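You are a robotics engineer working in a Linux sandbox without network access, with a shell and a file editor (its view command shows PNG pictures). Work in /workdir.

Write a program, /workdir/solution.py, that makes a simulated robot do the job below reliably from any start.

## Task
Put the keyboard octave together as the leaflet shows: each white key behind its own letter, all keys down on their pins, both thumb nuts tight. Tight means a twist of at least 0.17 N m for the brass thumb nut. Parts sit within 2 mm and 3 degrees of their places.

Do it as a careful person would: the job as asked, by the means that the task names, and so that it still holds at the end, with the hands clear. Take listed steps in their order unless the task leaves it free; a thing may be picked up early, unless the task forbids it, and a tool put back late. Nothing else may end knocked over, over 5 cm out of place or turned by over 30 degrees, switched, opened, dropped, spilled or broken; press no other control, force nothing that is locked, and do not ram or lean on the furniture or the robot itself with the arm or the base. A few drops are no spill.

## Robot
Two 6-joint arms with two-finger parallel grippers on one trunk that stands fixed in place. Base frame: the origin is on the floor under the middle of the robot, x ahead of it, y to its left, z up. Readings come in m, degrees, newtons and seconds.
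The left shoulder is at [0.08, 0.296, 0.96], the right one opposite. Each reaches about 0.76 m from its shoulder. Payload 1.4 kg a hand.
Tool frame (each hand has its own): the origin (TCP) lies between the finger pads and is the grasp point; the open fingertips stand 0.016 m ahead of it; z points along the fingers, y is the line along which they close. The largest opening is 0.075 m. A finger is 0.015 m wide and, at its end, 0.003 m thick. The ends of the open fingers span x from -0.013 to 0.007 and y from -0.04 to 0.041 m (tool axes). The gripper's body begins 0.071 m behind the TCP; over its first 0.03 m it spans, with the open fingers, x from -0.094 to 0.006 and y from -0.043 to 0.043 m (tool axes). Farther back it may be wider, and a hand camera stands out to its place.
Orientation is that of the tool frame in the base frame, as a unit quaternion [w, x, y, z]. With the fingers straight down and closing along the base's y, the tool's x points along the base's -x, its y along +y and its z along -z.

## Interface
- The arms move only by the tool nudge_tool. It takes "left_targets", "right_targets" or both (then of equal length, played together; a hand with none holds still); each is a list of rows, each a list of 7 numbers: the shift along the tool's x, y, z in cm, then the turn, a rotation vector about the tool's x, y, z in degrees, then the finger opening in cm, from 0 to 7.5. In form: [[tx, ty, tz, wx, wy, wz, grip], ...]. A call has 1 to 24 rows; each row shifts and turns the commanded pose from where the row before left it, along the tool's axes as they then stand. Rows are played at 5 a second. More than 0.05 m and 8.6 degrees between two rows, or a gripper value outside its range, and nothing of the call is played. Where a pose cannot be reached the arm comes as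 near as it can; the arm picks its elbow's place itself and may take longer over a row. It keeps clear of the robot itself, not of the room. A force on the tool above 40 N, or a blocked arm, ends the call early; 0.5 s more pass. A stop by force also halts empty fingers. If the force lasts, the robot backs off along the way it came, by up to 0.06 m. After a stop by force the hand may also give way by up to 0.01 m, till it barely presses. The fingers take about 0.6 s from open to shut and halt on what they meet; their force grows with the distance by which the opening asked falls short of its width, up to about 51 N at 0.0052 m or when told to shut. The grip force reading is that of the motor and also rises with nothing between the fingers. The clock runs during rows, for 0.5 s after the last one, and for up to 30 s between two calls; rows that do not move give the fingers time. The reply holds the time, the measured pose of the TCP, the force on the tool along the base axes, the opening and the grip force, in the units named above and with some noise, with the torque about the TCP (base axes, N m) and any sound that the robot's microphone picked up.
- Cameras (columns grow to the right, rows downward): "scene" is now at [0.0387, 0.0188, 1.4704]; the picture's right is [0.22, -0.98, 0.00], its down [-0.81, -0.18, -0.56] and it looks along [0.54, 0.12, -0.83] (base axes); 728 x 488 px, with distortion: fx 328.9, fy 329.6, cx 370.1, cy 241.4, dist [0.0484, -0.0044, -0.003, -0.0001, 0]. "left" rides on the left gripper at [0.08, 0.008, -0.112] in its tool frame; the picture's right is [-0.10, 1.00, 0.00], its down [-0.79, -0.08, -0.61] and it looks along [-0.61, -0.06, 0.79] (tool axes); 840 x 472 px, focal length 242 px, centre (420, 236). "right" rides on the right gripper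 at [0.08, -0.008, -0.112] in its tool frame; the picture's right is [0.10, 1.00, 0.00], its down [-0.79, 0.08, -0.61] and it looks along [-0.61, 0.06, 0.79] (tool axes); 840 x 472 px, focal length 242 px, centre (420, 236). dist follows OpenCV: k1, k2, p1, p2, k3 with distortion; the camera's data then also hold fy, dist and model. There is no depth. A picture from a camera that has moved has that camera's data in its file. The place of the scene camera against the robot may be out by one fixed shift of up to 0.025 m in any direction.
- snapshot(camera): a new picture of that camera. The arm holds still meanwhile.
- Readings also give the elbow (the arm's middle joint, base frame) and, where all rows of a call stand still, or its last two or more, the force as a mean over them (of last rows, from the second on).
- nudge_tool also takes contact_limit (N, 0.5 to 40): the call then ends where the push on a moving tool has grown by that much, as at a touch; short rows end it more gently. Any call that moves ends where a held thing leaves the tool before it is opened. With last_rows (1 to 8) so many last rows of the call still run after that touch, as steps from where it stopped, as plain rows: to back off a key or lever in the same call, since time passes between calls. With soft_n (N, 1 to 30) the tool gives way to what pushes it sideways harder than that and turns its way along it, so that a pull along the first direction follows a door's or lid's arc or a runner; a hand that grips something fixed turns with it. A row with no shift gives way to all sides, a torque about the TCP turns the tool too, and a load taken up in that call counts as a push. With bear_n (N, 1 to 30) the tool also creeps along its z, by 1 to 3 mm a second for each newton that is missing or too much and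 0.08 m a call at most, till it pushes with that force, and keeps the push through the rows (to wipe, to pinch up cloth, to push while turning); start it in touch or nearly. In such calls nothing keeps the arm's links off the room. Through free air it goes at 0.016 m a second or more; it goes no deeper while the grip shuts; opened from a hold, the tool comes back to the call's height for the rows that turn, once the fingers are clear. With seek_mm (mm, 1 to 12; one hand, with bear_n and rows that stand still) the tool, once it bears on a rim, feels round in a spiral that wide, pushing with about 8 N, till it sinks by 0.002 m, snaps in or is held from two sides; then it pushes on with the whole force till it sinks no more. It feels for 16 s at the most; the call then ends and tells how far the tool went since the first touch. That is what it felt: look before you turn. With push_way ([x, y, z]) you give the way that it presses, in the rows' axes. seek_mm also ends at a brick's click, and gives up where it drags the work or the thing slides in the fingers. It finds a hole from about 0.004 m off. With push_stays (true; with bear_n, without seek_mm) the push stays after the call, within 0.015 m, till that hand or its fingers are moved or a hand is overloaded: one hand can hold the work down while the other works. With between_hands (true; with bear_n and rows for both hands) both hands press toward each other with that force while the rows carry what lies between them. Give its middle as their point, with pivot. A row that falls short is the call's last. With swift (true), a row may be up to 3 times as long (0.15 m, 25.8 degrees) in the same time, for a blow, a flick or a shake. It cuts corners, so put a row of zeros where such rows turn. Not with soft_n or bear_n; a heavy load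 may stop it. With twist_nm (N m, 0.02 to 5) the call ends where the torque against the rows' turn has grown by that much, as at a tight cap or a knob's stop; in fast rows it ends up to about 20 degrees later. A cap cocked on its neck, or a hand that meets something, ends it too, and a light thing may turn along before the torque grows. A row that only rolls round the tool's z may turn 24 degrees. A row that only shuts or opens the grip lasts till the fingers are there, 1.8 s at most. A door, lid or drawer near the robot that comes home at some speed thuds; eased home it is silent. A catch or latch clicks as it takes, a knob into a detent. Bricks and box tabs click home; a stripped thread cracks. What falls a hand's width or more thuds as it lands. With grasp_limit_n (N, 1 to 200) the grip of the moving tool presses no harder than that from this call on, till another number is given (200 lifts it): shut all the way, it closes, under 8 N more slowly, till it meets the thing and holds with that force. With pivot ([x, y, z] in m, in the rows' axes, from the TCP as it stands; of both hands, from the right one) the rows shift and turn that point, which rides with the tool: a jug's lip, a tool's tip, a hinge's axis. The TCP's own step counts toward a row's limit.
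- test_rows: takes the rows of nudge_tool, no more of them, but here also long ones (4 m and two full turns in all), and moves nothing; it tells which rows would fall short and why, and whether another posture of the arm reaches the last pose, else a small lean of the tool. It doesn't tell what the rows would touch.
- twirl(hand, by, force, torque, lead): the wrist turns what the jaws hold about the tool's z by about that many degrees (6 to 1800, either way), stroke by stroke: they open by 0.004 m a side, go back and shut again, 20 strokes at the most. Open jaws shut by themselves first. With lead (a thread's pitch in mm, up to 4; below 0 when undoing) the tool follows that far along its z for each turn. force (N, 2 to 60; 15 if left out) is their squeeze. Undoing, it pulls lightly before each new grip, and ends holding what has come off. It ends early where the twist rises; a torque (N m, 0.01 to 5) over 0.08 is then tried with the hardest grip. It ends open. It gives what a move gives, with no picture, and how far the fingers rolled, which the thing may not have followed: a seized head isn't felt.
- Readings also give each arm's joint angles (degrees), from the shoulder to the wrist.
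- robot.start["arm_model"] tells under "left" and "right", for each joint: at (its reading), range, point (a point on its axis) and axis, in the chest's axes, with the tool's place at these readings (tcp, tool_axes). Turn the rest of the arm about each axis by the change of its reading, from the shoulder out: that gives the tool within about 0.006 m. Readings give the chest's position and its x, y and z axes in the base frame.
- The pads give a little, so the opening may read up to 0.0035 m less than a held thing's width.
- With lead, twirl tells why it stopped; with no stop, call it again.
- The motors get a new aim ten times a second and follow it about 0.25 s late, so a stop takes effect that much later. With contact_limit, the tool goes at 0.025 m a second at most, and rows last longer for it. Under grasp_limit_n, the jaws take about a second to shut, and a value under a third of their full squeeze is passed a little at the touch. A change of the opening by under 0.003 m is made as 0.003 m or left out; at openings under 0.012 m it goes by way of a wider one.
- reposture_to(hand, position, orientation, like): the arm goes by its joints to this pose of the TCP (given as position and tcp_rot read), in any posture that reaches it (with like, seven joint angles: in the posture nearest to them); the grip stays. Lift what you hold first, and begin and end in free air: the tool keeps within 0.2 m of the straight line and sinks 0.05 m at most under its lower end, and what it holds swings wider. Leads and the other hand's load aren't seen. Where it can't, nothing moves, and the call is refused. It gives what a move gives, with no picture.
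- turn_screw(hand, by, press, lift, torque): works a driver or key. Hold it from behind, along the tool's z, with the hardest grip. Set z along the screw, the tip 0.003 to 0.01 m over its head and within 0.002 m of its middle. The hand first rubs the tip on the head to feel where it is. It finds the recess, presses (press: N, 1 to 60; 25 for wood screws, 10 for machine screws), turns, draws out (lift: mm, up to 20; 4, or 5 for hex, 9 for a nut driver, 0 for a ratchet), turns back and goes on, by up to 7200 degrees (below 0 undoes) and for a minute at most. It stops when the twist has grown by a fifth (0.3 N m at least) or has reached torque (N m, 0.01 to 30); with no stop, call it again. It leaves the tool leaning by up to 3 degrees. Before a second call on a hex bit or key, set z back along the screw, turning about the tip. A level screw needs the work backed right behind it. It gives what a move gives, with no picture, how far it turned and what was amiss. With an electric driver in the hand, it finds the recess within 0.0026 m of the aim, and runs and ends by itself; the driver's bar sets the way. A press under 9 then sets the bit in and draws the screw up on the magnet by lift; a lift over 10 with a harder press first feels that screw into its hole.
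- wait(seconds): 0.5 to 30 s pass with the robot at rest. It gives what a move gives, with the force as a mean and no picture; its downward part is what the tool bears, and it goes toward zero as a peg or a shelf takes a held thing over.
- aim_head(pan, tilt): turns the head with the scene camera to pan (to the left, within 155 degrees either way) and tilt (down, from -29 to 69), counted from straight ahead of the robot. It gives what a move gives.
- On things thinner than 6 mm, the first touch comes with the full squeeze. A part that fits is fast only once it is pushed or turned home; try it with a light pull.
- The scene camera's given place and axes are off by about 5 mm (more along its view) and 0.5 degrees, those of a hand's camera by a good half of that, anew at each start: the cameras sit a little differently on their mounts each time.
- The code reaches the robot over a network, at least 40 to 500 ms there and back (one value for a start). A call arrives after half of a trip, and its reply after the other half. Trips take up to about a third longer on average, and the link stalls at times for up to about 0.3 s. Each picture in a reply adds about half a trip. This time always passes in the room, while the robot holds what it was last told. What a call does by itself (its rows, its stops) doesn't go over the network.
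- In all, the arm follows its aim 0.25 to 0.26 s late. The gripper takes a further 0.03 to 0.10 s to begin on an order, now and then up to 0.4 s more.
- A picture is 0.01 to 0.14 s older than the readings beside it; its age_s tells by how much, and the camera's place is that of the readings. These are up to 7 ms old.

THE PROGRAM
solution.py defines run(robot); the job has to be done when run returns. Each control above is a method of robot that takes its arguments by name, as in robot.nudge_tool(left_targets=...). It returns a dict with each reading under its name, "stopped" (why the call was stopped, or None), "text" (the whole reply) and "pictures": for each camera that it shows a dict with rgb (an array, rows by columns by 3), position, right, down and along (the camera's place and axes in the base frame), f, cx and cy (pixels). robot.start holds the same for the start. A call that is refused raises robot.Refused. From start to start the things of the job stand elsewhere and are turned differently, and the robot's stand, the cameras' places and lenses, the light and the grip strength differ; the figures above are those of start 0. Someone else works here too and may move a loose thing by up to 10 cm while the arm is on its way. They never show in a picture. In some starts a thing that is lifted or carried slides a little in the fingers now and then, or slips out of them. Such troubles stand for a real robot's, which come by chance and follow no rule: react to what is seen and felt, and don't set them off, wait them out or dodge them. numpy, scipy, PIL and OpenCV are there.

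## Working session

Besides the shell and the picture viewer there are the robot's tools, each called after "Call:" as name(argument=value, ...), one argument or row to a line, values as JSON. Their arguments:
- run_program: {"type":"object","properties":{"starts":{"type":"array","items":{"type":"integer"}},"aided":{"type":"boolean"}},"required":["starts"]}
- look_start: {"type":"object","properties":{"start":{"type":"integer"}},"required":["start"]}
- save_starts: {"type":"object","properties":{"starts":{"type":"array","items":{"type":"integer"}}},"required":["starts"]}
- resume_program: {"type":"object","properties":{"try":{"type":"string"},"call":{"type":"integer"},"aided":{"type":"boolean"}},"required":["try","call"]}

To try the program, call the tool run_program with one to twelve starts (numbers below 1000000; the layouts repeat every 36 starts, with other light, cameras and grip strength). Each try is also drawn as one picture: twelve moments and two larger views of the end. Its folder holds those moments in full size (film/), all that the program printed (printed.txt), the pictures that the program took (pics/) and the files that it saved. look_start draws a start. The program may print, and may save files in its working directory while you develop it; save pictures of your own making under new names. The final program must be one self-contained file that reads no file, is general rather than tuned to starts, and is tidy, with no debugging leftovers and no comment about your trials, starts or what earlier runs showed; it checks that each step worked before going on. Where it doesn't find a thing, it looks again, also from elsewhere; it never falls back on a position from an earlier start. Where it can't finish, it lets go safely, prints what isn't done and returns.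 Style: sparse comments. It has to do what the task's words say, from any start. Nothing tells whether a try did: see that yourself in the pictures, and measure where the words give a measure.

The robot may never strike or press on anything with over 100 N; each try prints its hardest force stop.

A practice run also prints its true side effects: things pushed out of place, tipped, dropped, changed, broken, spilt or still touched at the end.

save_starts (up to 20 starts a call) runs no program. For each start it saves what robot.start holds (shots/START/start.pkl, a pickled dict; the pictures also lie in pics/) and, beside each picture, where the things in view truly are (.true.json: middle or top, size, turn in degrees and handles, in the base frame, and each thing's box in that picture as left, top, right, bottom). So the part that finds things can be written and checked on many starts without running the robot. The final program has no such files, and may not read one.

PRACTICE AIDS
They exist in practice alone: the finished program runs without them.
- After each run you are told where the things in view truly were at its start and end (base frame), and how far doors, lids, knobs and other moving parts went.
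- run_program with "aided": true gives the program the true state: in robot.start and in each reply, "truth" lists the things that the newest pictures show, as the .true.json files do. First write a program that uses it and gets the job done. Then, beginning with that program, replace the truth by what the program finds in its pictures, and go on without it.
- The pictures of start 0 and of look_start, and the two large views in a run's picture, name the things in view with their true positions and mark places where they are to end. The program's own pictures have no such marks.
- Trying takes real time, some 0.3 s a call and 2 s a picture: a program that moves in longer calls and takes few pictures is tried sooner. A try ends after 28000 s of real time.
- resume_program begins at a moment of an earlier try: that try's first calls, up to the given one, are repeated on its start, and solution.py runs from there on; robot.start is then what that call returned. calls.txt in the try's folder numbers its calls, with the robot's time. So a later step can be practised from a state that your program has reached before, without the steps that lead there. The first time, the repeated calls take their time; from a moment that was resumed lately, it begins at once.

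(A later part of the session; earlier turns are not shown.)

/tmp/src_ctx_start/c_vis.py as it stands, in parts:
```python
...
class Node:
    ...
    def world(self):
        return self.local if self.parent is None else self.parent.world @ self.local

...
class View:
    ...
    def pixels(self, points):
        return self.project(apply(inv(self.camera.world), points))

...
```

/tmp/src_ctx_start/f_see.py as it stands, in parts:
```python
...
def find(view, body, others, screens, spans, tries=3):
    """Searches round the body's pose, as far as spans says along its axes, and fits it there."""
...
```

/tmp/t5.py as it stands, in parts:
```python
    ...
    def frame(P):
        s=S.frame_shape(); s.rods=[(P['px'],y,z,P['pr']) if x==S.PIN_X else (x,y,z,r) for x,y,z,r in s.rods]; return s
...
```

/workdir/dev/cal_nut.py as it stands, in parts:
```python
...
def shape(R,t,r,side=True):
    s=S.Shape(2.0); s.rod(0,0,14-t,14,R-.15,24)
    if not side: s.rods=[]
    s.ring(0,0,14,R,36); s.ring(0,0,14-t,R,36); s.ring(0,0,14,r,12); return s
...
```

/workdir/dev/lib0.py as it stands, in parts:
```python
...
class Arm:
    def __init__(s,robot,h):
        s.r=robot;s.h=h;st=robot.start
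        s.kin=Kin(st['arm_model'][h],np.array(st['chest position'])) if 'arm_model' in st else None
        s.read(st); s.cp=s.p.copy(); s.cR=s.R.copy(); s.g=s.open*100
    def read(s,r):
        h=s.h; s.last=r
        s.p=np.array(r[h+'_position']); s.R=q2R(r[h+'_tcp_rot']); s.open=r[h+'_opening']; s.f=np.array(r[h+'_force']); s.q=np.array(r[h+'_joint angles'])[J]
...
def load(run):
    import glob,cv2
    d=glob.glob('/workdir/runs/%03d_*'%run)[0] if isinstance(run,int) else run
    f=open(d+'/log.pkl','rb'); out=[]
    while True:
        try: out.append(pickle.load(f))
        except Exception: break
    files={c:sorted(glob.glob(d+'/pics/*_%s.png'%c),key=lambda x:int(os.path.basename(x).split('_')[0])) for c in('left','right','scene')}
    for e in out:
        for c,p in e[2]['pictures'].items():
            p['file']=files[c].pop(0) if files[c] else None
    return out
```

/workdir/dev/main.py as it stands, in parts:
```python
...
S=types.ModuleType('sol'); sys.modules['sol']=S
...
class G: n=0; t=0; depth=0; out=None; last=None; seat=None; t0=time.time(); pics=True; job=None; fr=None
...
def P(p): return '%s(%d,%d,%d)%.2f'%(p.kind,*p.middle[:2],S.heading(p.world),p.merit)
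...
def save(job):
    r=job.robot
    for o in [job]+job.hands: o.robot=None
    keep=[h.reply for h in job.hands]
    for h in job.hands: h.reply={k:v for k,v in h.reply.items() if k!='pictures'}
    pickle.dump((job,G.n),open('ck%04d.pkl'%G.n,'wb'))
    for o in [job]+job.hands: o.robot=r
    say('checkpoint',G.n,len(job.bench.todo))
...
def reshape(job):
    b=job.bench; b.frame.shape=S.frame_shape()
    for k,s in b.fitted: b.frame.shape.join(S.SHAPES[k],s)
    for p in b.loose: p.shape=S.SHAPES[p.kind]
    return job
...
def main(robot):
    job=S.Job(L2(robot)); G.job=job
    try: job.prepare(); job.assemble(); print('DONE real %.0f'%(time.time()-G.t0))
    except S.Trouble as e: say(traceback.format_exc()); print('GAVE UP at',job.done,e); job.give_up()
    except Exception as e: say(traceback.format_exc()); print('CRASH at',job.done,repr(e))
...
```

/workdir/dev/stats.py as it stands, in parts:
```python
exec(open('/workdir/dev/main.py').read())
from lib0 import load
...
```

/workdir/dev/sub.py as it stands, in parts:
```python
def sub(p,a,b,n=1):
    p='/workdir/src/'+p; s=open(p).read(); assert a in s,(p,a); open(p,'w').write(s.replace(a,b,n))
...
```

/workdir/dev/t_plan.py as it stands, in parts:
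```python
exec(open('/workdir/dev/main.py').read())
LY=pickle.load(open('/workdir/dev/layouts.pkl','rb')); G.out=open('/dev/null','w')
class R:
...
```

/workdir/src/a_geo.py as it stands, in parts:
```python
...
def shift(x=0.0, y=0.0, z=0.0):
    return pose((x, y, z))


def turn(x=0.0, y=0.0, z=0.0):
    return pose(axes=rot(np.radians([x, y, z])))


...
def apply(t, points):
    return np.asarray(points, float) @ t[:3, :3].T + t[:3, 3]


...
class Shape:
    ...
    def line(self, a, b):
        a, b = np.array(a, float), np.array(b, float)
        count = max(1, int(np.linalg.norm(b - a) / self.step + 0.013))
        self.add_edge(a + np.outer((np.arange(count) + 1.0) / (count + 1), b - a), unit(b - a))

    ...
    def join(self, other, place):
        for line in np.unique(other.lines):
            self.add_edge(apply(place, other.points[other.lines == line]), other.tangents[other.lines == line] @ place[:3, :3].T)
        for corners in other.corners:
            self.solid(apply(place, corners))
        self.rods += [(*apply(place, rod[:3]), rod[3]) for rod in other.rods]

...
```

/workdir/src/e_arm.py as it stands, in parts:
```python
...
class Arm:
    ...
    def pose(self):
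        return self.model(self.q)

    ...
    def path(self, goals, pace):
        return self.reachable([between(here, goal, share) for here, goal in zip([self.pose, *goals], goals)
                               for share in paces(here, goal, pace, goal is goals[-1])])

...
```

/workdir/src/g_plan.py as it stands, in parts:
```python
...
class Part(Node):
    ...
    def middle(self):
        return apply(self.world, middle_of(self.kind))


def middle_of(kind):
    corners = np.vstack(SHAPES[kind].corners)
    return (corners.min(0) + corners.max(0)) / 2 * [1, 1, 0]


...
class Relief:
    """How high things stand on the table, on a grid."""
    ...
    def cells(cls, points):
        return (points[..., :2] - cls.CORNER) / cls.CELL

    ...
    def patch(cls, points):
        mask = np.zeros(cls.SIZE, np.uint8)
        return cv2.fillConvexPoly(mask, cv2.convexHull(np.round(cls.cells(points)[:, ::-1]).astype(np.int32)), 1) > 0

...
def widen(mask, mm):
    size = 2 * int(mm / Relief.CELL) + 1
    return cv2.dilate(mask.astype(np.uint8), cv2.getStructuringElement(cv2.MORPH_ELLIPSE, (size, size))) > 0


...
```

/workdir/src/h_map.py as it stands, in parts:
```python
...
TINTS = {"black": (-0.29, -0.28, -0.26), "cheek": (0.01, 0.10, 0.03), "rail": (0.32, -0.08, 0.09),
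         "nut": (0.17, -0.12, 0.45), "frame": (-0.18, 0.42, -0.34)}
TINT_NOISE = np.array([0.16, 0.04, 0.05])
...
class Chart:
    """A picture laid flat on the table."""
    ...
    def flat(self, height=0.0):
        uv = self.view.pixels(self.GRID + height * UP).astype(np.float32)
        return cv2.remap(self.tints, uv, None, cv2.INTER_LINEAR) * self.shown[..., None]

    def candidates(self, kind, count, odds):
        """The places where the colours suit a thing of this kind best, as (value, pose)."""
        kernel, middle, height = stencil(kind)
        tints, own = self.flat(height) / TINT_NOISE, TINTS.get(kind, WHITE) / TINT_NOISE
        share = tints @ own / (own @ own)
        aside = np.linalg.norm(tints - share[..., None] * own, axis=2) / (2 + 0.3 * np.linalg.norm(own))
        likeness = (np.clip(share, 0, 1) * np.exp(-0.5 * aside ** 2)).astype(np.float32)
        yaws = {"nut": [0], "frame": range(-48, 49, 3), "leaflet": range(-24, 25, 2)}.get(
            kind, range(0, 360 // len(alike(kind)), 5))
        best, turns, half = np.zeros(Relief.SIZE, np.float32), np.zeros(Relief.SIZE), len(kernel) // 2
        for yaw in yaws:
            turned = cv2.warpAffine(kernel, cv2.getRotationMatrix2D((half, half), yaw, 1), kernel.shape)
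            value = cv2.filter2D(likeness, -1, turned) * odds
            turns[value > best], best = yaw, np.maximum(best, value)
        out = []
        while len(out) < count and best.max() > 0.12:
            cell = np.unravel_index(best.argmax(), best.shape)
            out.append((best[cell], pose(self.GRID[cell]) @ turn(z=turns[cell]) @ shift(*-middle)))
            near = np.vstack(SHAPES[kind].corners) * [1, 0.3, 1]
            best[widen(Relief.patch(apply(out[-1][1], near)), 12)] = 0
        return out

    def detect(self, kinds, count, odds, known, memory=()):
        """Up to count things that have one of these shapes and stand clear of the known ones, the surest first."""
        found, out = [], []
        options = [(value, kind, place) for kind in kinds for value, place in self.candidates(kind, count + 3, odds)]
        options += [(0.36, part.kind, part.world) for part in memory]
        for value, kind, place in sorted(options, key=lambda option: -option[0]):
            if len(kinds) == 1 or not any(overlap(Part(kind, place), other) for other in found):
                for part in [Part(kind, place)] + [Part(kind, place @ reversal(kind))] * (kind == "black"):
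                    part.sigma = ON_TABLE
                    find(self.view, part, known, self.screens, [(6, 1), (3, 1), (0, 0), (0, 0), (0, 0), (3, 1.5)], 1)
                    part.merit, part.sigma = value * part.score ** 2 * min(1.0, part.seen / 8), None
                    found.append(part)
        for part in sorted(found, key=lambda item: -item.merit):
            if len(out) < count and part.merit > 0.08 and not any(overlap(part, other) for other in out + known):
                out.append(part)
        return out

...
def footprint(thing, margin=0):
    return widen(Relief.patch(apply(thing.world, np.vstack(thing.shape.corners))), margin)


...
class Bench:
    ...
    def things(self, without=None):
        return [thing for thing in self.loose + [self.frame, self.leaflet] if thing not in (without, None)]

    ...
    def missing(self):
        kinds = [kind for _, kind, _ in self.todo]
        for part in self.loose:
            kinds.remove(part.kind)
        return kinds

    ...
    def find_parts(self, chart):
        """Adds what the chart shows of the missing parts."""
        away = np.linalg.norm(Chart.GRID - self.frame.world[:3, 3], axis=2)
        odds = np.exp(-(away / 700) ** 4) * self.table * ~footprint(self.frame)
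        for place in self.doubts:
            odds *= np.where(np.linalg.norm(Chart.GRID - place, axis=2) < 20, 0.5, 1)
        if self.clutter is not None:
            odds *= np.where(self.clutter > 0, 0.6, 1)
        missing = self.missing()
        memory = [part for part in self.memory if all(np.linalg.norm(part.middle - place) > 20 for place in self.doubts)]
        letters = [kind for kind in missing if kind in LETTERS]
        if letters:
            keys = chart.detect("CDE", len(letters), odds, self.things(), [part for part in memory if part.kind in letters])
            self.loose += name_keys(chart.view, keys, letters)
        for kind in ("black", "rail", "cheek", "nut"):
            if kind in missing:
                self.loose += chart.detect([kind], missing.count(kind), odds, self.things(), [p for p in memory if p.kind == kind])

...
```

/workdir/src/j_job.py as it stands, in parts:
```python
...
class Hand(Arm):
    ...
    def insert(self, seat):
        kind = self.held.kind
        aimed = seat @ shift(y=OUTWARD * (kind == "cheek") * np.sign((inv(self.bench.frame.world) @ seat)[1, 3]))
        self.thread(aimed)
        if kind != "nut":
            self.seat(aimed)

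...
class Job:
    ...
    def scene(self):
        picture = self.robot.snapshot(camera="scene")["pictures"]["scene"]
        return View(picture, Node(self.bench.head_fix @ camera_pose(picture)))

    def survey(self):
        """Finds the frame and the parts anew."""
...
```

```bash
cd /workdir; cat > dev/scenes.py <<'E'
exec(open('/workdir/dev/main.py').read())
from lib0 import load
LY=pickle.load(open('/workdir/dev/layouts.pkl','rb'))
def cases():
    out=[]
    for d in sorted(glob.glob('/workdir/runs/0[23][08]_start*')+glob.glob('/workdir/runs/03[1-9]_start*')):
        if '020_' in d or not os.path.exists(d+'/log.pkl'): continue
        L=load(d); p=[e[2]['pictures']['scene'] for e in L[1:] if 'scene' in e[2]['pictures']]
        if not p or 'arm_model' not in L[0][2]: continue
        st=dict(L[0][2]); st['pictures']={'scene':dict(p[0],rgb=cv2.imread(p[0]['file'])[:,:,::-1].copy())}
        out.append((os.path.basename(d),int(d.split('start')[1])%36,st))
    return out
class R:
    def __init__(s,st): s.start=st; s.aims=0
    def snapshot(s,camera): return s.start
    def aim_head(s,**k): s.aims+=1
    def reposture_to(s,**k): return s.start
G.out=open('/dev/null','w')
def surveyed(st):
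    job=S.Job(R(st))
    for h in job.hands: h.parked=True
    job.survey(); return job
E
cat > /tmp/a.py <<'E'
exec(open('/workdir/dev/scenes.py').read())
tiles=[]
for name,s,st in cases():
    job=surveyed(st); b=job.bench; c,F,tp=LY[s]; A=b.frame.world@S.inv(F); v=job.scene(); ch=S.Chart(v)
    row=[]
    o=name
    for k,T in tp:
        if k=='nut':
            w=S.apply(A@T,(0,0,10)); uv=v.pixels(w).round().astype(int)
            row.append(cv2.resize(v.rgb[uv[1]-12:uv[1]+13,uv[0]-12:uv[0]+13,::-1],(125,125),interpolation=cv2.INTER_CUBIC))
            cell=S.Relief.cells(w).round().astype(int); f=ch.flat(13)[cell[0]-3:cell[0]+4,cell[1]-3:cell[1]+4].reshape(-1,3).mean(0)
            o+=' true(%d,%d) %s'%(*w[:2],f)
    print(o,[P(p) for p in b.loose if p.kind=='nut'])
    tiles.append(np.vstack(row))
cv2.imwrite('/tmp/a.png',np.hstack(tiles))
E
python /tmp/a.py
```

```text
028_start1 true(564,-236) [-0.03 -0.08  0.46] ['nut(565,-235,1)0.21', 'nut(645,-183,0)0.13']
028_start2 true(495,-285) [-0.02 -0.07  0.44] ['nut(495,-291,0)0.41', 'nut(543,-372,0)0.32']
028_start3 true(567,-243) [-0.02 -0.07  0.42] ['nut(567,-249,0)0.35', 'nut(695,-234,0)0.15']
028_start4 true(502,-94) [-0.12 -0.07  0.48] ['nut(416,-174,0)0.71', 'nut(504,-99,0)0.65']
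030_start1 true(564,-236) [-0.03 -0.08  0.46] ['nut(565,-235,1)0.21', 'nut(645,-183,0)0.13']
030_start10 true(492,-294) [ 0.01 -0.09  0.45] ['nut(491,-293,0)0.38', 'nut(652,-305,0)0.14']
030_start2 true(495,-285) [-0.02 -0.07  0.44] ['nut(495,-290,0)0.41', 'nut(543,-372,0)0.32']
030_start4 true(502,-94) [-0.12 -0.07  0.48] ['nut(416,-174,0)0.71', 'nut(504,-99,0)0.65']
030_start6 true(622,-347) [-0.24 -0.04  0.52] ['nut(531,-287,0)0.35', 'nut(623,-347,0)0.31']
030_start7 true(429,-287) [-0.01 -0.08  0.55] ['nut(410,-236,0)0.43', 'nut(431,-288,0)0.40']
030_start8 true(538,-214) [-0.16 -0.04  0.49] ['nut(539,-219,0)0.54', 'nut(613,-212,0)0.35']
030_start9 true(499,-281) [-0.09 -0.06  0.45] ['nut(499,-281,0)0.34', 'nut(569,-329,0)0.20']
```

View /tmp/a.png

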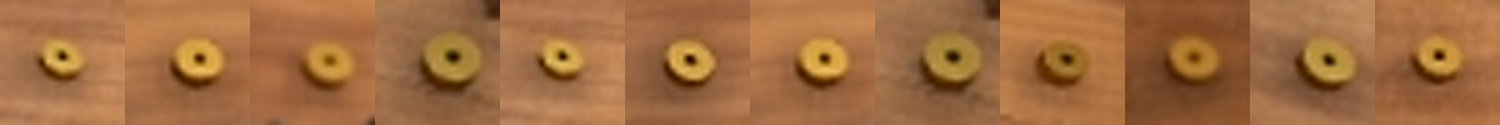

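```bash
cd /workdir; cat > /tmp/a.py <<'E'
exec(open('/workdir/dev/scenes.py').read())
C={n:(s,st) for n,s,st in cases()}
for name in ('030_start1','030_start10','028_start3'):
    s,st=C[name]; job=surveyed(st); b=job.bench; v=job.scene(); ch=S.Chart(v)
    b.loose=[p for p in b.loose if p.kind!='nut']
    away = np.linalg.norm(S.Chart.GRID - b.frame.world[:3, 3], axis=2)
    odds = np.exp(-(away / 700) ** 4) * b.table * ~S.footprint(b.frame)
    for val,place in ch.candidates('nut',7,odds):
        p=S.Part('nut',place); p.sigma=S.ON_TABLE
        S.find(v,p,b.things(),[],[(6, 1), (3, 1), (0, 0), (0, 0), (0, 0), (3, 1.5)], 1)
        print(name,place[:2,3],'val %.2f score %.2f seen %.1f'%(val,p.score,p.seen))
    if name=='030_start1':
        uv=v.pixels(np.array([660,-200,750.])).round().astype(int)
        cv2.imwrite('/tmp/a.png',cv2.resize(v.rgb[uv[1]-40:uv[1]+40,uv[0]-60:uv[0]+60,::-1],None,fx=6,fy=6,interpolation=cv2.INTER_CUBIC))
E
python /tmp/a.py
```

```text
030_start1 [ 568. -238.] val 0.56 score 0.97 seen 3.2
030_start1 [ 650. -184.] val 0.46 score 0.99 seen 2.3
030_start1 [ 490. -440.] val 0.45 score 0.60 seen 4.7
030_start1 [ 650. -420.] val 0.26 score 0.54 seen 2.4
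030_start1 [ 646. -438.] val 0.20 score 0.74 seen 2.5
030_start1 [ 674. -426.] val 0.15 score 0.34 seen 2.4
030_start1 [454. -28.] val 0.12 score 0.78 seen 4.7
030_start10 [ 494. -296.] val 0.61 score 0.98 seen 5.2
030_start10 [ 422. -528.] val 0.45 score 0.46 seen 6.8
030_start10 [ 656. -308.] val 0.45 score 0.90 seen 3.1
030_start10 [ 594. -508.] val 0.28 score 0.61 seen 3.8
030_start10 [ 576. -520.] val 0.23 score 0.59 seen 3.7
030_start10 [ 582. -538.] val 0.14 score 0.51 seen 3.9
028_start3 [ 570. -252.] val 0.60 score 0.98 seen 4.9
028_start3 [ 698. -236.] val 0.49 score 0.82 seen 3.4
028_start3 [ 472. -438.] val 0.36 score 0.52 seen 7.9
028_start3 [ 632. -420.] val 0.25 score 0.51 seen 5.1
028_start3 [ 630. -438.] val 0.21 score 0.55 seen 5.2
028_start3 [ 652. -430.] val 0.15 score 0.59 seen 4.9
```

View /tmp/a.png

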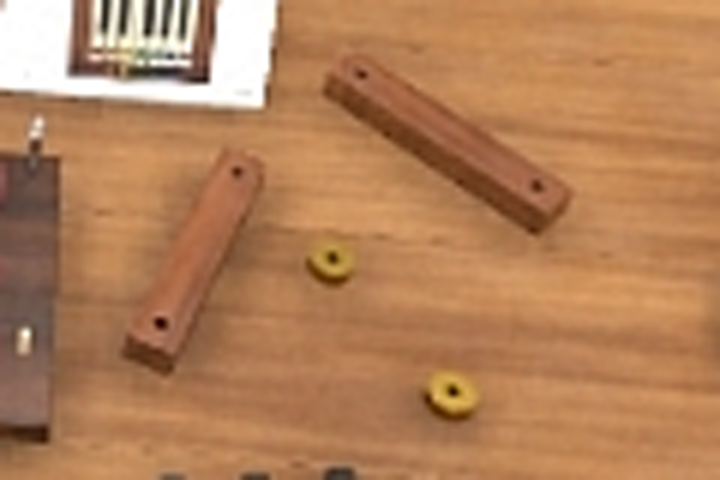

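```bash
cd /workdir; cat dev/sub.py; cat > /tmp/a.py <<'E'
exec(open('/workdir/dev/scenes.py').read())
def outline(chart,kind):
    corners=np.vstack(S.SHAPES[kind].corners); half=np.ptp(corners,axis=0)[:2]/2/S.Relief.CELL
    tints=cv2.GaussianBlur(chart.flat(corners[:,2].max())/np.float32([0.06,0.03,0.04]),(0,0),0.8)
    gx,gy=cv2.Sobel(tints,-1,0,1)/8,cv2.Sobel(tints,-1,1,0)/8
    xx,xy,yy=(gx*gx).sum(2),(gx*gy).sum(2),(gy*gy).sum(2)
    best,turns=np.zeros(S.Relief.SIZE,np.float32),np.zeros(S.Relief.SIZE)
    n=int(np.linalg.norm(half))+3
    for yaw in range(0,180,4):
        sides=[]
        for k in (0,1):
            a=np.radians(yaw+90*k); c,s=np.cos(a),np.sin(a)
            power=(c*c*xx+2*c*s*xy+s*s*yy).astype(np.float32)
            edge=power/(power+0.25)*(power/(xx+yy+1e-6))**2
            for sign in(1,-1):
                ker=np.zeros((2*n+1,2*n+1),np.uint8)
                p=[(n+sign*half[k]*np.array([c,s])+t*half[1-k]*0.9*np.array([-s,c]))[::-1]*16 for t in(-1,1)]
                cv2.line(ker,*[tuple(x.round().astype(int).tolist()) for x in p],255,1,cv2.LINE_AA,4)
                sides.append(cv2.filter2D(edge,-1,ker/np.float32(ker.sum())))
        value=np.sqrt(np.maximum(np.minimum(sides[2],sides[3])*(sides[0]+sides[1])/2,0))
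        turns[value>best],best=yaw,np.maximum(best,value)
    return best,turns
for name,s,st in cases()[2:]:
    job=surveyed(st); b=job.bench; c,F,tp=LY[s]; A=b.frame.world@S.inv(F); v=job.scene(); ch=S.Chart(v)
    away = np.linalg.norm(S.Chart.GRID - b.frame.world[:3, 3], axis=2)
    odds = np.exp(-(away / 700) ** 4) * b.table * ~S.footprint(b.frame)
    o=name
    for kind in('cheek','rail'):
        t0=time.time(); best,turns=outline(ch,kind); best*=odds
        o+=' | %s '%kind
        for i in range(5 if kind=='cheek' else 3):
            cell=np.unravel_index(best.argmax(),best.shape); place=S.pose(S.Chart.GRID[cell])@S.turn(z=turns[cell])@S.shift(*-S.middle_of(kind))
            near=min(b.loose,key=lambda p:np.linalg.norm(p.middle-S.Chart.GRID[cell])); d=np.linalg.norm(near.middle-S.Chart.GRID[cell])
            o+='%.2f:%s '%(best[cell],near.kind if d<25 else '(%d,%d)'%tuple(S.Chart.GRID[cell][:2]))
            best[S.widen(S.Relief.patch(S.apply(place,np.vstack(S.SHAPES[kind].corners)*[1,0.3,1])),12)]=0
        o+='col '+' '.join('%.2f'%val for val,_ in ch.candidates(kind,3,odds))
    print(o,'%.1fs'%(time.time()-t0))
E
python /tmp/a.py
```

```text
def sub(p,a,b,n=1):
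    p='/workdir/src/'+p; s=open(p).read(); assert a in s,(p,a); open(p,'w').write(s.replace(a,b,n))
def rep(p,a,b,new):
    p='/workdir/src/'+p; s=open(p).read(); i=s.index(a); j=s.index(b,i+1) if b else len(s); open(p,'w').write(s[:i]+new+s[j:])
028_start3 | cheek 0.76:cheek 0.69:cheek 0.68:C 0.68:F 0.64:B col 0.46 0.41 0.24 | rail 0.71:(438,258) 0.66:rail 0.64:(440,278) col 0.46 0.24 0.22 3.0s
028_start4 | cheek 0.71:cheek 0.66:cheek 0.63:F 0.63:C 0.63:(300,382) col 0.60 0.33 0.31 | rail 0.79:rail 0.69:(510,298) 0.67:(534,142) col 0.45 0.25 0.20 2.8s
030_start1 | cheek 0.65:cheek 0.62:cheek 0.61:A 0.61:black 0.60:(434,272) col 0.57 0.53 0.30 | rail 0.74:rail 0.66:F 0.65:C col 0.48 0.23 0.22 2.9s
030_start10 | cheek 0.74:cheek 0.64:cheek 0.63:C 0.62:F 0.61:B col 0.54 0.50 0.34 | rail 0.86:rail 0.70:F 0.68:(636,152) col 0.50 0.24 0.17 3.3s
030_start2 | cheek 0.72:(502,-200) 0.71:cheek 0.62:A 0.62:D 0.61:(324,220) col 0.59 0.32 0.28 | rail 0.77:rail 0.65:(522,152) 0.64:C col 0.41 0.18 0.15 3.2s
030_start4 | cheek 0.71:cheek 0.66:cheek 0.63:F 0.63:C 0.63:(300,382) col 0.60 0.33 0.31 | rail 0.79:rail 0.69:(510,298) 0.67:(534,142) col 0.45 0.25 0.20 2.8s
030_start6 | cheek 0.74:cheek 0.67:cheek 0.64:(340,-326) 0.62:C 0.62:B col 0.55 0.33 0.28 | rail 0.80:rail 0.65:rail 0.63:black col 0.40 0.19 0.18 2.8s
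030_start7 | cheek 0.67:cheek 0.64:F 0.63:cheek 0.62:G 0.60:(300,-248) col 0.52 0.48 0.31 | rail 0.73:rail 0.63:C 0.63:(320,298) col 0.42 0.22 0.20 2.9s
030_start8 | cheek 0.72:cheek 0.68:cheek 0.64:A 0.63:(370,320) 0.63:F col 0.48 0.46 0.29 | rail 0.73:C 0.68:F 0.68:rail col 0.28 0.17 0.15 2.7s
030_start9 | cheek 0.63:cheek 0.60:A 0.60:E 0.60:(320,204) 0.60:C col 0.49 0.35 0.28 | rail 0.77:rail 0.67:(586,20) 0.66:(348,180) col 0.37 0.18 0.18 3.0s
```

```bash
cd /workdir; cat > /tmp/e.py <<'E'
import sys; sys.path.insert(0,'/workdir/dev')
from sub import *
sub('h_map.py','''    def candidates(self, kind, count, odds):
        """The places where the colours suit a thing of this kind best, as (value, pose)."""
''','''    def outlines(self, kind, yaws):
        """For each turn, how well the four edges of a bar's top show round each cell."""
        corners = np.vstack(SHAPES[kind].corners)
        half = np.ptp(corners, axis=0)[:2] / 2 / Relief.CELL
        tints = cv2.GaussianBlur(self.flat(corners[:, 2].max()) / np.float32([0.06, 0.03, 0.04]), (0, 0), 0.8)
        gx, gy = cv2.Sobel(tints, -1, 0, 1) / 8, cv2.Sobel(tints, -1, 1, 0) / 8
        xx, xy, yy, size = (gx * gx).sum(2), (gx * gy).sum(2), (gy * gy).sum(2), int(np.linalg.norm(half)) + 3
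        for yaw in yaws:
            sides = []
            for k in (0, 1):
                c, s = turn(z=yaw + 90 * k)[:2, 0].tolist()
                power = c * c * xx + 2 * c * s * xy + s * s * yy
                edge = power / (power + 0.25) * (power / (xx + yy + 1e-6)) ** 2
                for sign in (1, -1):
                    ends = size + sign * half[k] * np.array([s, c]) + np.outer([-0.9, 0.9], [c, -s]) * half[1 - k]
                    line = cv2.polylines(np.zeros((2 * size + 1,) * 2, np.uint8), [np.int32(ends * 16)], False, 255, 1, cv2.LINE_AA, 4)
                    sides.append(cv2.filter2D(edge, -1, line / np.float32(line.sum())))
            yield np.sqrt(np.maximum(np.minimum(*sides[2:]) * (sides[0] + sides[1]) / 2, 0))

    def hidden(self, thing, height):
        """The cells at which a thing hides what lies at this height."""
        eye = self.view.camera.world[:3, 3]
        rays = [apply(thing.world, corners) - eye for corners in thing.shape.corners]
        return np.any([Relief.patch(eye + ray * (TABLE + height - eye[2]) / ray[:, 2:]) for ray in rays], axis=0)

    def candidates(self, kind, count, odds):
        """The places that suit a thing of this kind best, as (value, pose). Bare wood needs its outline too."""
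''')
sub('h_map.py','''        for yaw in yaws:
            turned = cv2.warpAffine(kernel, cv2.getRotationMatrix2D((half, half), yaw, 1), kernel.shape)
            value = cv2.filter2D(likeness, -1, turned) * odds
''','''        outlines = self.outlines(kind, yaws) if kind in ("cheek", "rail") else None
        for yaw in yaws:
            value = cv2.filter2D(likeness, -1, cv2.warpAffine(kernel, cv2.getRotationMatrix2D((half, half), yaw, 1), kernel.shape))
            value = (value if outlines is None else 0.5 * value + 0.8 * next(outlines) ** 2) * odds
''')
sub('h_map.py','min(1.0, part.seen / 8), None','min(1.0, part.seen / (2 if kind == "nut" else 8)), None')
sub('h_map.py','* self.table * ~footprint(self.frame)','* self.table * ~footprint(self.frame) * ~widen(chart.hidden(self.frame, 10), 4)')
sub('h_map.py','"nut": (0.17, -0.12, 0.45)','"nut": (0.05, -0.09, 0.47)')
E
python /tmp/e.py; cat > dev/t_scene.py <<'E'
exec(open('/workdir/dev/scenes.py').read())
_d=S.Chart.detect
def det(self,kinds,count,odds,known,memory=()):
    out=_d(self,kinds,count+1,odds,known,memory) if len(kinds)==1 and kinds[0] in('cheek','rail','nut') else _d(self,kinds,count,odds,known,memory)
    if kinds[0] in('cheek','rail','nut'): G.o+=' | %s '%kinds[0]+' '.join('%.2f/%.2f'%(p.merit,p.score) for p in out[:count])+''.join(' next %.2f/%.2f@%d,%d'%(p.merit,p.score,*p.middle[:2]) for p in out[count:])
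    return out[:count]
S.Chart.detect=det
C=cases() if sys.argv[1]=='runs' else [('shot%d'%s,s,pickle.load(open('/workdir/shots/%d/start.pkl'%s,'rb'))) for s in map(int,sys.argv[1:])]
for name,s,st in C:
    G.o=''; t0=time.time()
    try: job=surveyed(st)
    except S.Trouble as e: print(name,e); continue
    print(name,G.o[:200],job.bench.missing(),'%.0fs'%(time.time()-t0),flush=True)
E
python dev/t_scene.py runs
```

```text
028_start1  | rail 0.60/0.99 | cheek 0.50/0.91 0.45/1.00 next 0.11/0.60@433,-110 | nut 0.53/0.97 0.48/0.99 next 0.18/0.60@491,-438 [] 17s
028_start2  | rail 0.64/0.99 | cheek 0.60/0.95 0.46/0.94 next 0.08/0.53@323,221 | nut 0.60/0.99 0.55/0.99 next 0.15/0.58@384,-547 [] 17s
028_start3  | rail 0.58/0.96 | cheek 0.54/0.96 0.49/0.83 | nut 0.58/0.98 0.40/0.85 next 0.13/0.53@472,-437 [] 17s
028_start4  | rail 0.67/0.99 | cheek 0.59/0.96 0.44/0.98 | nut 0.69/0.99 0.66/0.99 next 0.16/0.58@305,-382 [] 17s
030_start1  | rail 0.60/0.99 | cheek 0.50/0.91 0.45/1.00 next 0.11/0.60@433,-110 | nut 0.53/0.97 0.48/0.99 next 0.18/0.60@491,-438 [] 17s
030_start10  | rail 0.70/0.96 next 0.12/0.59@592,-196 | cheek 0.60/0.98 0.48/0.92 | nut 0.58/0.98 0.41/0.90 next 0.11/0.46@420,-525 [] 17s
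030_start2  | rail 0.64/0.99 | cheek 0.60/0.95 0.46/0.94 next 0.09/0.55@323,221 | nut 0.60/0.99 0.55/0.99 next 0.11/0.49@384,-547 [] 18s
030_start4  | rail 0.67/0.99 | cheek 0.59/0.96 0.44/0.98 | nut 0.69/0.99 0.66/0.99 next 0.16/0.58@305,-382 [] 18s
030_start6  | rail 0.62/0.97 | cheek 0.59/0.98 0.48/0.93 | nut 0.54/1.00 0.52/0.96 next 0.11/0.66@573,-537 [] 16s
030_start7  | rail 0.62/0.94 | cheek 0.48/0.96 0.43/0.84 | nut 0.60/0.98 0.59/0.99 next 0.09/0.61@524,-495 [] 17s
030_start8  | rail 0.42/0.97 | cheek 0.53/0.92 0.50/0.96 next 0.10/0.55@362,-139 | nut 0.63/0.99 0.55/1.00 next 0.19/0.63@416,-390 [] 17s
030_start9  | rail 0.68/1.00 | cheek 0.45/0.92 0.29/0.96 next 0.10/0.57@315,200 | nut 0.57/0.98 0.48/1.00 next 0.11/0.65@537,-487 [] 17s
```

```bash
cd /workdir; awk '$1>=996 && $1<=1082' runs/030_start1/trace.txt | cut -c1-125; echo; awk '$1>=1160 && $1<=1248' runs/030_start1/trace.txt | cut -c1-125;  echo; awk '$1>=930 && $1<=1024' runs/030_start8/trace.txt | cut -c1-125
```

```text
 996 1424  carry= None real 1841
 996 1424  carry cheek(455,-71,0)0.00 left cost 1.0 tilt 28 at [-33.   0.  13.] -> None
1001 1441    locate= 0.85/119 fix [-1.66  0.02 -1.09] yaw 0.1
1003 1443    locate= 0.96/147 fix [-1.76 -0.85 -2.  ] yaw 0.3
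1009 1452   pick= open 26.0 score 0.96 in hand [-1.7   0.04 -0.27 -0.05  0.52  0.04]
1009 1452   thread cheek
1011 1457    sight= [-5.04 -1.03 58.19  0.25  0.13 -0.02] fr 0.89 held 0.96 [-1.7  -0.32  0.47]
1017 1464    sight= [ 0.66 -0.04 51.67  0.7  -0.05  0.02] fr 0.87 held 0.99 [-1.81 -0.22  0.49]
1018 1466    dip= True [-2.2   0.75 41.9   1.    1.06  0.04]
1018 1466    work_down 42.3
1020 1468     sight= [-0.29 -1.92 39.61  0.29  0.14 -0.58] fr 0.87 held 0.95 [-1.52 -0.05  0.25]
1020 1468    work_down= True
1020 1468   seat 
1020 1468    work_down 29.3
1022 1472     sight= [-0.03 -0.83 34.4   0.33 -0.11  0.11] fr 0.87 held 0.99 [-1.41 -0.1   0.02]
1024 1477     sight= [-0.25 -0.57 34.61  0.51  0.19 -0.08] fr 0.88 held 0.99 [-1.46 -0.07  0.02]
1026 1482     sight= [-0.28 -0.69 34.63  0.13  0.09 -0.02] fr 0.87 held 0.97 [-1.46 -0.03 -0.06]
1028 1488     sight= [-0.19 -0.77 34.54  0.38 -0.43  0.04] fr 0.87 held 0.98 [-1.44  0.   -0.12]
1030 1494     sight= [-0.3  -0.36 34.6   0.14 -0.05  0.23] fr 0.88 held 0.97 [-1.37  0.03 -0.19]
1030 1494    work_down= False
1030 1494    work_down 29.3
1032 1496     sight= [-0.34 -0.34 34.66  0.13 -0.07  0.16] fr 0.90 held 0.97 [-1.4   0.06 -0.2 ]
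1034 1501     sight= [-0.36 -0.33 34.66  0.72  0.03  0.19] fr 0.89 held 0.96 [-1.38  0.09 -0.26]
1036 1506     sight= [-0.26 -0.42 34.7  -0.09 -0.04 -0.21] fr 0.89 held 0.98 [-1.3   0.15 -0.35]
1038 1512     sight= [-0.28 -0.47 34.64  0.62 -0.11 -0.01] fr 0.89 held 0.98 [-1.32  0.11 -0.35]
1040 1517     sight= [-0.27 -0.3  34.57  0.67 -0.32  0.22] fr 0.90 held 0.98 [-1.33  0.15 -0.38]
1040 1517    work_down= False
1040 1517    work_down 29.3
1042 1520     sight= [-0.38 -0.31 34.64  0.49 -0.19 -0.02] fr 0.89 held 0.97 [-1.37  0.11 -0.36]
1044 1525     sight= [-0.29 -0.52 34.71  0.53 -0.15  0.02] fr 0.88 held 0.98 [-1.31  0.23 -0.46]
1046 1530     sight= [-0.27 -0.48 34.76  0.11 -0.18 -0.12] fr 0.89 held 0.99 [-1.26  0.25 -0.53]
1048 1535     sight= [-0.27 -0.64 34.61  0.27 -0.31 -0.01] fr 0.88 held 0.99 [-1.31  0.2  -0.51]
1050 1541     sight= [-0.18 -0.51 34.74  0.28 -0.06  0.18] fr 0.88 held 0.99 [-1.2   0.34 -0.65]
1050 1541    work_down= False
1050 1541    work_down 29.3
1052 1544     sight= [-0.15 -0.54 34.7   0.27 -0.12  0.1 ] fr 0.88 held 0.99 [-1.18  0.33 -0.68]
1054 1548     sight= [-0.18 -0.47 34.69  0.57 -0.16 -0.03] fr 0.91 held 0.99 [-1.19  0.32 -0.69]
1056 1553     sight= [-0.33 -0.56 34.81 -0.14 -0.2  -0.07] fr 0.89 held 0.96 [-1.25  0.37 -0.65]
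1058 1559     sight= [-0.14 -0.8  34.6   0.53 -0.27 -0.14] fr 0.88 held 0.97 [-1.27  0.43 -0.71]
1060 1564     sight= [-0.02  0.3  34.58  0.31 -0.33  0.36] fr 0.89 held 0.99 [-1.12  0.46 -0.85]
1060 1564    work_down= False
1060 1564    work_down 29.3
1062 1567     sight= [-0.01  0.3  34.53  0.39 -0.26 -0.04] fr 0.87 held 0.99 [-1.17  0.46 -0.82]
1064 1572     sight= [-0.02  0.35 34.71  0.42 -0.21  0.06] fr 0.88 held 0.99 [-1.06  0.55 -0.94]
1066 1577     sight= [ 0.    0.08 34.47 -0.04 -0.37  0.08] fr 0.88 held 0.99 [-1.08  0.45 -0.92]
1068 1583     sight= [ 0.08 -0.88 34.5   0.57 -0.39 -0.06] fr 0.87 held 0.98 [-1.08  0.53 -0.96]
1070 1589     sight= [ 0.02  0.05 34.61  0.28 -0.28 -0.01] fr 0.89 held 0.99 [-1.06  0.58 -1.01]
1070 1589    work_down= False
1070 1589    work_down 29.3
1072 1591     sight= [-0.08  0.06 34.67  0.28 -0.26 -0.  ] fr 0.88 held 0.99 [-1.08  0.58 -1.01]
1074 1596     sight= [-0.04 -0.08 34.58  0.71 -0.05  0.26] fr 0.86 held 0.92 [-1.08  0.58 -1.03]
1076 1602     sight= [-0.07 -0.24 34.6  -0.01  0.08 -0.26] fr 0.88 held 0.88 [-1.14  0.6  -1.01]
1078 1607     sight= [-0.16 -0.31 34.65  0.22 -0.44  0.13] fr 0.87 held 0.99 [-1.14  0.64 -1.06]
1080 1613     sight= [ 0.03 -0.35 34.55  0.38 -0.1   0.11] fr 0.88 held 0.91 [-1.12  0.69 -1.11]
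1080 1613    work_down= False
1080 1613   seat RAISED Trouble("the cheek block doesn't go down")
1080 1613  carry RAISED Trouble("the cheek block doesn't go down")
1081 1616   set_down left

1164 1772   pick= open 26.3 score 0.87 in hand [ 6.45 -0.17  9.72 -0.08 -1.66  0.23]
1164 1772   thread cheek
1166 1776    sight= [-3.04 -0.32 52.05 -0.88  1.51  0.16] fr 0.93 held 0.94 [ 6.14  8.45 -1.  ]
1178 1792    sight= [-0.61  0.57 49.49 -0.68  0.92  0.06] fr 0.89 held 0.95 [ 6.14  8.52 -1.16]
1187 1801    sight= [ 0.52 -1.07 49.28 -0.95  0.63 -0.42] fr 0.92 held 0.96 [ 5.98  8.51 -1.12]
1193 1807    sight= [ 0.23 -0.4  49.49 -0.9   0.71 -0.24] fr 0.93 held 0.97 [ 6.06  8.53 -1.15]
1200 1815    sight= [-0.29  1.9  50.04 -0.37  0.92  0.01] fr 0.92 held 0.97 [ 6.07  8.51 -1.15]
1211 1828    sight= [ 0.29  0.43 50.32 -1.13  1.29 -0.3 ] fr 0.92 held 0.98 [ 6.03  8.56 -1.17]
1212 1830    dip= True [-0.96 -0.47 42.8  -1.61  1.85 -0.28]
1212 1830    work_down 42.3
1214 1832     sight= [-0.45 -0.15 38.71 -0.41  0.51  0.18] fr 0.88 held 0.97 [ 6.09  8.59 -1.27]
1214 1832    work_down= True
1214 1832   seat 
1214 1832    work_down 29.3
1216 1835     sight= [-0.38 -0.02 26.4  -0.58  0.48  0.21] fr 0.90 held 0.98 [ 5.98  8.9  -1.46]
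1216 1835    work_down= True
1221 1842    sight= [ 0.14  0.1  20.04 -0.29  0.36  0.02] fr 0.87 held 0.93 [ 6.26  8.76 -1.5 ]
1221 1842    work_down 12.5
1223 1844     sight= [ 0.87  0.67 14.77 -0.11  0.11 -0.04] fr 0.90 held 0.98 [ 6.23  8.96 -1.57]
1223 1844    work_down= True
1226 1852    lower= False [ 1.63  0.11 13.81 -0.08 -0.19 -0.16]
1227 1852    sight= [ 1.26  1.17 14.61  0.06 -0.22 -0.02] fr 0.90 held 0.96 [ 6.16  8.99 -1.56]
1230 1859    lower= False [ 1.6   1.03 14.63  0.   -0.25  0.05]
1231 1859    sight= [ 1.3   1.21 14.48 -0.06 -0.15  0.03] fr 0.87 held 0.96 [ 6.19  8.84 -1.5 ]
1234 1866    lower= False [ 1.29  1.27 14.34 -0.11 -0.19  0.02]
1235 1866    sight= [ 1.26  1.17 14.47 -0.08 -0.16 -0.02] fr 0.88 held 0.95 [ 6.15  8.78 -1.45]
1238 1872    lower= False [ 1.69  1.12 14.61 -0.14 -0.21  0.17]
1239 1872    sight= [ 1.36  1.18 14.66 -0.14 -0.28  0.06] fr 0.92 held 0.94 [ 6.23  8.87 -1.5 ]
1242 1879    lower= False [ 1.04  1.35 14.59 -0.16 -0.22 -0.07]
1243 1879    sight= [ 1.16  1.07 14.72 -0.17 -0.19 -0.07] fr 0.90 held 0.97 [ 6.12  8.92 -1.47]
1246 1886    lower= False [ 1.52  1.17 14.88 -0.07 -0.36  0.27]
1247 1886    sight= [ 1.33  1.31 14.52  0.02 -0.27  0.19] fr 0.89 held 0.97 [ 6.14  8.76 -1.38]
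1247 1886   seat RAISED Trouble("the cheek block doesn't go down")
1247 1886  carry RAISED Trouble("the cheek block doesn't go down")
1248 1889   set_down right

 932 1541   pick= open 25.8 score 0.84 in hand [ 0.79 -0.21  0.87  0.03 -0.63  0.26]
 932 1541   thread cheek
 934 1546    sight= [-17.07   2.36  65.56  -0.35   0.67   0.42] fr 0.86 held 0.94 [ 0.44 -0.61  0.16]
 943 1558    sight= [ 2.12 -0.01 48.19 -0.3   0.09 -0.31] fr 0.87 held 0.97 [ 0.3  -0.57  0.19]
 951 1568    sight= [ 0.84 -0.63 50.06 -0.45  0.2  -0.34] fr 0.88 held 0.97 [ 0.22 -0.49  0.17]
 955 1572    sight= [-0.2   1.8  49.92 -0.09  0.59  0.2 ] fr 0.90 held 0.97 [ 0.34 -0.58  0.17]
 959 1577    sight= [ 1.01  0.39 50.7  -0.39  0.26 -0.13] fr 0.89 held 0.97 [ 0.29 -0.54  0.16]
 961 1582    dip= True [-0.79 -1.02 41.23 -0.9   0.93 -0.16]
 961 1582    work_down 42.3
 963 1584     sight= [ 0.24  0.45 38.89 -0.24  0.16 -0.02] fr 0.86 held 0.97 [ 0.32 -0.48  0.09]
 963 1584    work_down= True
 963 1584   seat 
 963 1584    work_down 29.3
 965 1588     sight= [ 0.55  0.95 34.22  0.09 -0.18 -0.07] fr 0.87 held 0.93 [ 0.13 -0.39  0.04]
 967 1593     sight= [ 0.07  0.88 34.43 -0.18 -0.49  0.07] fr 0.85 held 0.96 [-0.28 -0.24  0.02]
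 969 1598     sight= [ 0.04  0.89 34.45  0.08 -0.55 -0.15] fr 0.86 held 0.94 [-0.28 -0.24  0.01]
 971 1605     sight= [ 0.06  0.88 34.42  0.04 -0.27  0.18] fr 0.88 held 0.93 [-0.28 -0.23 -0.01]
 973 1611     sight= [-0.18  0.66 35.42  0.24  0.16  0.09] fr 0.86 held 0.93 [-0.31 -0.3   0.01]
 973 1611    work_down= False
 973 1611    work_down 29.3
 975 1615     sight= [ 0.03  0.78 34.46  0.19 -0.03  0.04] fr 0.85 held 0.94 [-0.26 -0.18 -0.08]
 977 1620     sight= [ 0.11  0.92 34.35  0.06 -0.58  0.22] fr 0.86 held 0.94 [-0.27 -0.22 -0.07]
 979 1626     sight= [ 0.03  0.92 34.38 -0.1  -0.48 -0.21] fr 0.87 held 0.92 [-0.24 -0.22 -0.09]
 981 1632     sight= [ 0.1   0.88 34.33 -0.18 -0.08  0.29] fr 0.85 held 0.95 [-0.26 -0.2  -0.11]
 983 1638     sight= [-0.26  0.69 34.55 -0.02  0.03  0.24] fr 0.87 held 0.95 [-0.3  -0.16 -0.12]
 983 1638    work_down= False
 983 1638    work_down 29.3
 985 1642     sight= [ 0.13  0.91 34.35 -0.03 -0.12  0.18] fr 0.85 held 0.93 [-0.22 -0.19 -0.15]
 987 1648     sight= [ 0.07  0.93 34.37 -0.26 -0.21  0.33] fr 0.85 held 0.96 [-0.24 -0.2  -0.16]
 989 1653     sight= [ 0.06  0.97 34.41 -0.09 -0.41 -0.25] fr 0.87 held 0.92 [-0.19 -0.17 -0.2 ]
 991 1660     sight= [ 0.03  0.92 34.33 -0.1  -0.08  0.26] fr 0.87 held 0.94 [-0.26 -0.21 -0.18]
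 993 1666     sight= [ 0.12  1.02 34.37 -0.13  0.11  0.16] fr 0.85 held 0.93 [-0.22 -0.11 -0.24]
 993 1666    work_down= False
 993 1666    work_down 29.3
 995 1669     sight= [ 0.03  0.94 34.39 -0.15  0.11  0.13] fr 0.84 held 0.93 [-0.22 -0.14 -0.24]
 997 1675     sight= [ 0.14  0.91 34.31 -0.29 -0.13  0.17] fr 0.86 held 0.92 [-0.2  -0.09 -0.28]
 999 1681     sight= [ 0.07  0.98 34.38 -0.4  -0.09 -0.2 ] fr 0.86 held 0.92 [-0.19 -0.11 -0.29]
1001 1687     sight= [ 0.06  0.96 34.34 -0.13 -0.09  0.2 ] fr 0.86 held 0.93 [-0.18 -0.12 -0.31]
1003 1694     sight= [-0.14  0.97 35.96  0.27  0.35  0.23] fr 0.85 held 0.92 [-0.25 -0.13 -0.29]
1003 1694    work_down= False
1003 1694    work_down 29.3
1005 1697     sight= [-0.    0.86 34.4   0.   -0.03  0.06] fr 0.85 held 0.93 [-0.22 -0.03 -0.43]
1007 1703     sight= [ 0.01  0.93 34.39 -0.47  0.02  0.21] fr 0.84 held 0.94 [-0.19 -0.   -0.45]
1009 1708     sight= [-0.03  0.97 34.43 -0.22 -0.4  -0.27] fr 0.83 held 0.91 [-0.19 -0.   -0.47]
1011 1715     sight= [ 0.07  1.   34.33 -0.36  0.19  0.15] fr 0.84 held 0.93 [-0.13  0.02 -0.51]
1013 1721     sight= [-0.09  1.   34.33 -0.    0.4   0.19] fr 0.85 held 0.91 [-0.2 -0.  -0.5]
1013 1721    work_down= False
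1013 1721    work_down 29.3
1015 1725     sight= [ 0.02  1.04 34.28 -0.04  0.35  0.19] fr 0.85 held 0.92 [-0.16 -0.01 -0.52]
1017 1730     sight= [ 0.    0.91 34.42 -0.45 -0.36  0.16] fr 0.84 held 0.94 [-0.15  0.03 -0.56]
1019 1736     sight= [ 0.    0.95 34.4  -0.1  -0.28 -0.17] fr 0.84 held 0.90 [-0.16  0.06 -0.58]
1021 1742     sight= [-0.03  0.75 34.34 -0.27  0.26  0.2 ] fr 0.84 held 0.93 [-0.12  0.02 -0.6 ]
1023 1749     sight= [-0.09  1.01 34.3  -0.17  0.53  0.21] fr 0.85 held 0.91 [-0.18  0.01 -0.58]
1023 1749    work_down= False
1023 1749   seat RAISED Trouble("the cheek block doesn't go down")
1023 1749  carry RAISED Trouble("the cheek block doesn't go down")
1024 1753   set_down right
```

```bash
cd /workdir; cat > dev/wd.py <<'E'
import sys,glob,re
for d in sys.argv[1:]:
    out=[];cur=None
    for line in open(d+'/trace.txt'):
        w=line.split()
        if len(w)<3: continue
        if w[2]=='carry' and w[3]!='RAISED': tag='%s %s t%s'%(w[3].split('(')[0],w[4][0],w[8]) if len(w)>8 else ''
        if w[2]=='thread' and w[3] in('cheek','rail','nut'): out.append('\n  %s %s:'%(w[0],tag))
        if w[2]=='work_down': cur=[w[3],0]
        elif w[2]=='sight=' and cur: cur[1]+=1; last=re.findall(r'-?\d+\.\d*',line.split('[')[1])[:3]
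        elif w[2]=='work_down=': out.append(' %s:%d%s'%(cur[0],cur[1],'' if w[3]=='True' else 'X')+('(%s,%s)'%tuple(last[:2]) if w[3]=='True' and cur[0].startswith('29') else '')); cur=None
    print(d,''.join(out))
E
python dev/wd.py runs/030_start* runs/028_start*
```

```text
runs/030_start1 
  1009 cheek l t28: 42.3:1 29.3:5X 29.3:5X 29.3:5X 29.3:5X 29.3:5X 29.3:5X
  1105 cheek l t36: 42.3:1 29.3:1(-1.53,0.7) 12.5:1
  1164 cheek r t42: 42.3:1 29.3:1(-0.38,-0.02) 12.5:1
  1277 cheek r t42: 42.3:1 29.3:1(-0.08,0.69) 12.5:1
  1325 rail r t28: 26.0:1 19.9:1 6.4:1
  1388 nut r t47: 5.4:2
  1530 nut r t36: 5.4:1
runs/030_start10 
  723 cheek r t36: 42.3:1 29.3:1(-0.44,-0.37) 12.5:1
  763 cheek r t28: 42.3:1 29.3:3(-0.47,-0.62) 12.5:1
  801 rail r t28: 26.0:1 19.9:1 6.4:3
  873 nut r t36: 5.4:5X 5.4:5X 5.4:1
  1153 nut r t36: 5.4:1
runs/030_start2 
  576 cheek r t36: 42.3:1 29.3:2(-1.35,-0.82) 12.5:1
  643 cheek r t20: 42.3:1 29.3:1(-0.44,-0.27) 12.5:1
  684 rail l t36: 26.0:1 19.9:2 6.4:3
  740 nut r t36: 5.4:1
  949 nut r t20: 5.4:1
runs/030_start4 
  732 cheek l t36: 42.3:1 29.3:1(-1.14,0.59) 12.5:1
  786 cheek r t28: 42.3:1 29.3:4(-0.91,0.97) 12.5:1
  850 rail l t20: 26.0:1 19.9:1 6.4:4
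  905 nut l t36: 5.4:2
  1015 nut r t28: 5.4:1
runs/030_start6 
  539 cheek r t36: 42.3:5X 42.3:5X 42.3:1 29.3:4(-0.61,-0.17) 12.5:2
runs/030_start7 
runs/030_start8 
  892 cheek l t20: 42.3:1 29.3:1(-0.21,0.18) 12.5:1
  932 cheek r t42: 42.3:1 29.3:5X 29.3:5X 29.3:5X 29.3:5X 29.3:5X 29.3:5X
  1050 cheek r t36: 42.3:1 29.3:1(0.41,-0.41) 12.5:1
  1090 rail l t12: 26.0:2 19.9:1 6.4:1
  1202 nut l t20: 5.4:4
  1320 nut r t36: 5.4:2
runs/030_start9 
  499 cheek r t42:
  518 cheek r t42: 42.3:1 29.3:5(-0.01,0.78) 12.5:1
  635 cheek r t20: 42.3:1 29.3:1(0.37,-0.31) 12.5:1
  694 rail l t28: 26.0:1 19.9:2 6.4:3
  740 nut r t42: 5.4:1
  883 nut r t28: 5.4:3
runs/028_start1 
runs/028_start2 
runs/028_start3 
  773 cheek l t28: 42.3:1 29.3:1(-1.28,-0.43) 12.5:1
  838 cheek r t42: 42.3:1 29.3:1(-0.87,-0.01) 12.5:1
  895 rail l t28: 26.0:1 19.9:2 6.4:5X 6.4:3
  1015 nut l t20: 8.9:1
runs/028_start4 
```

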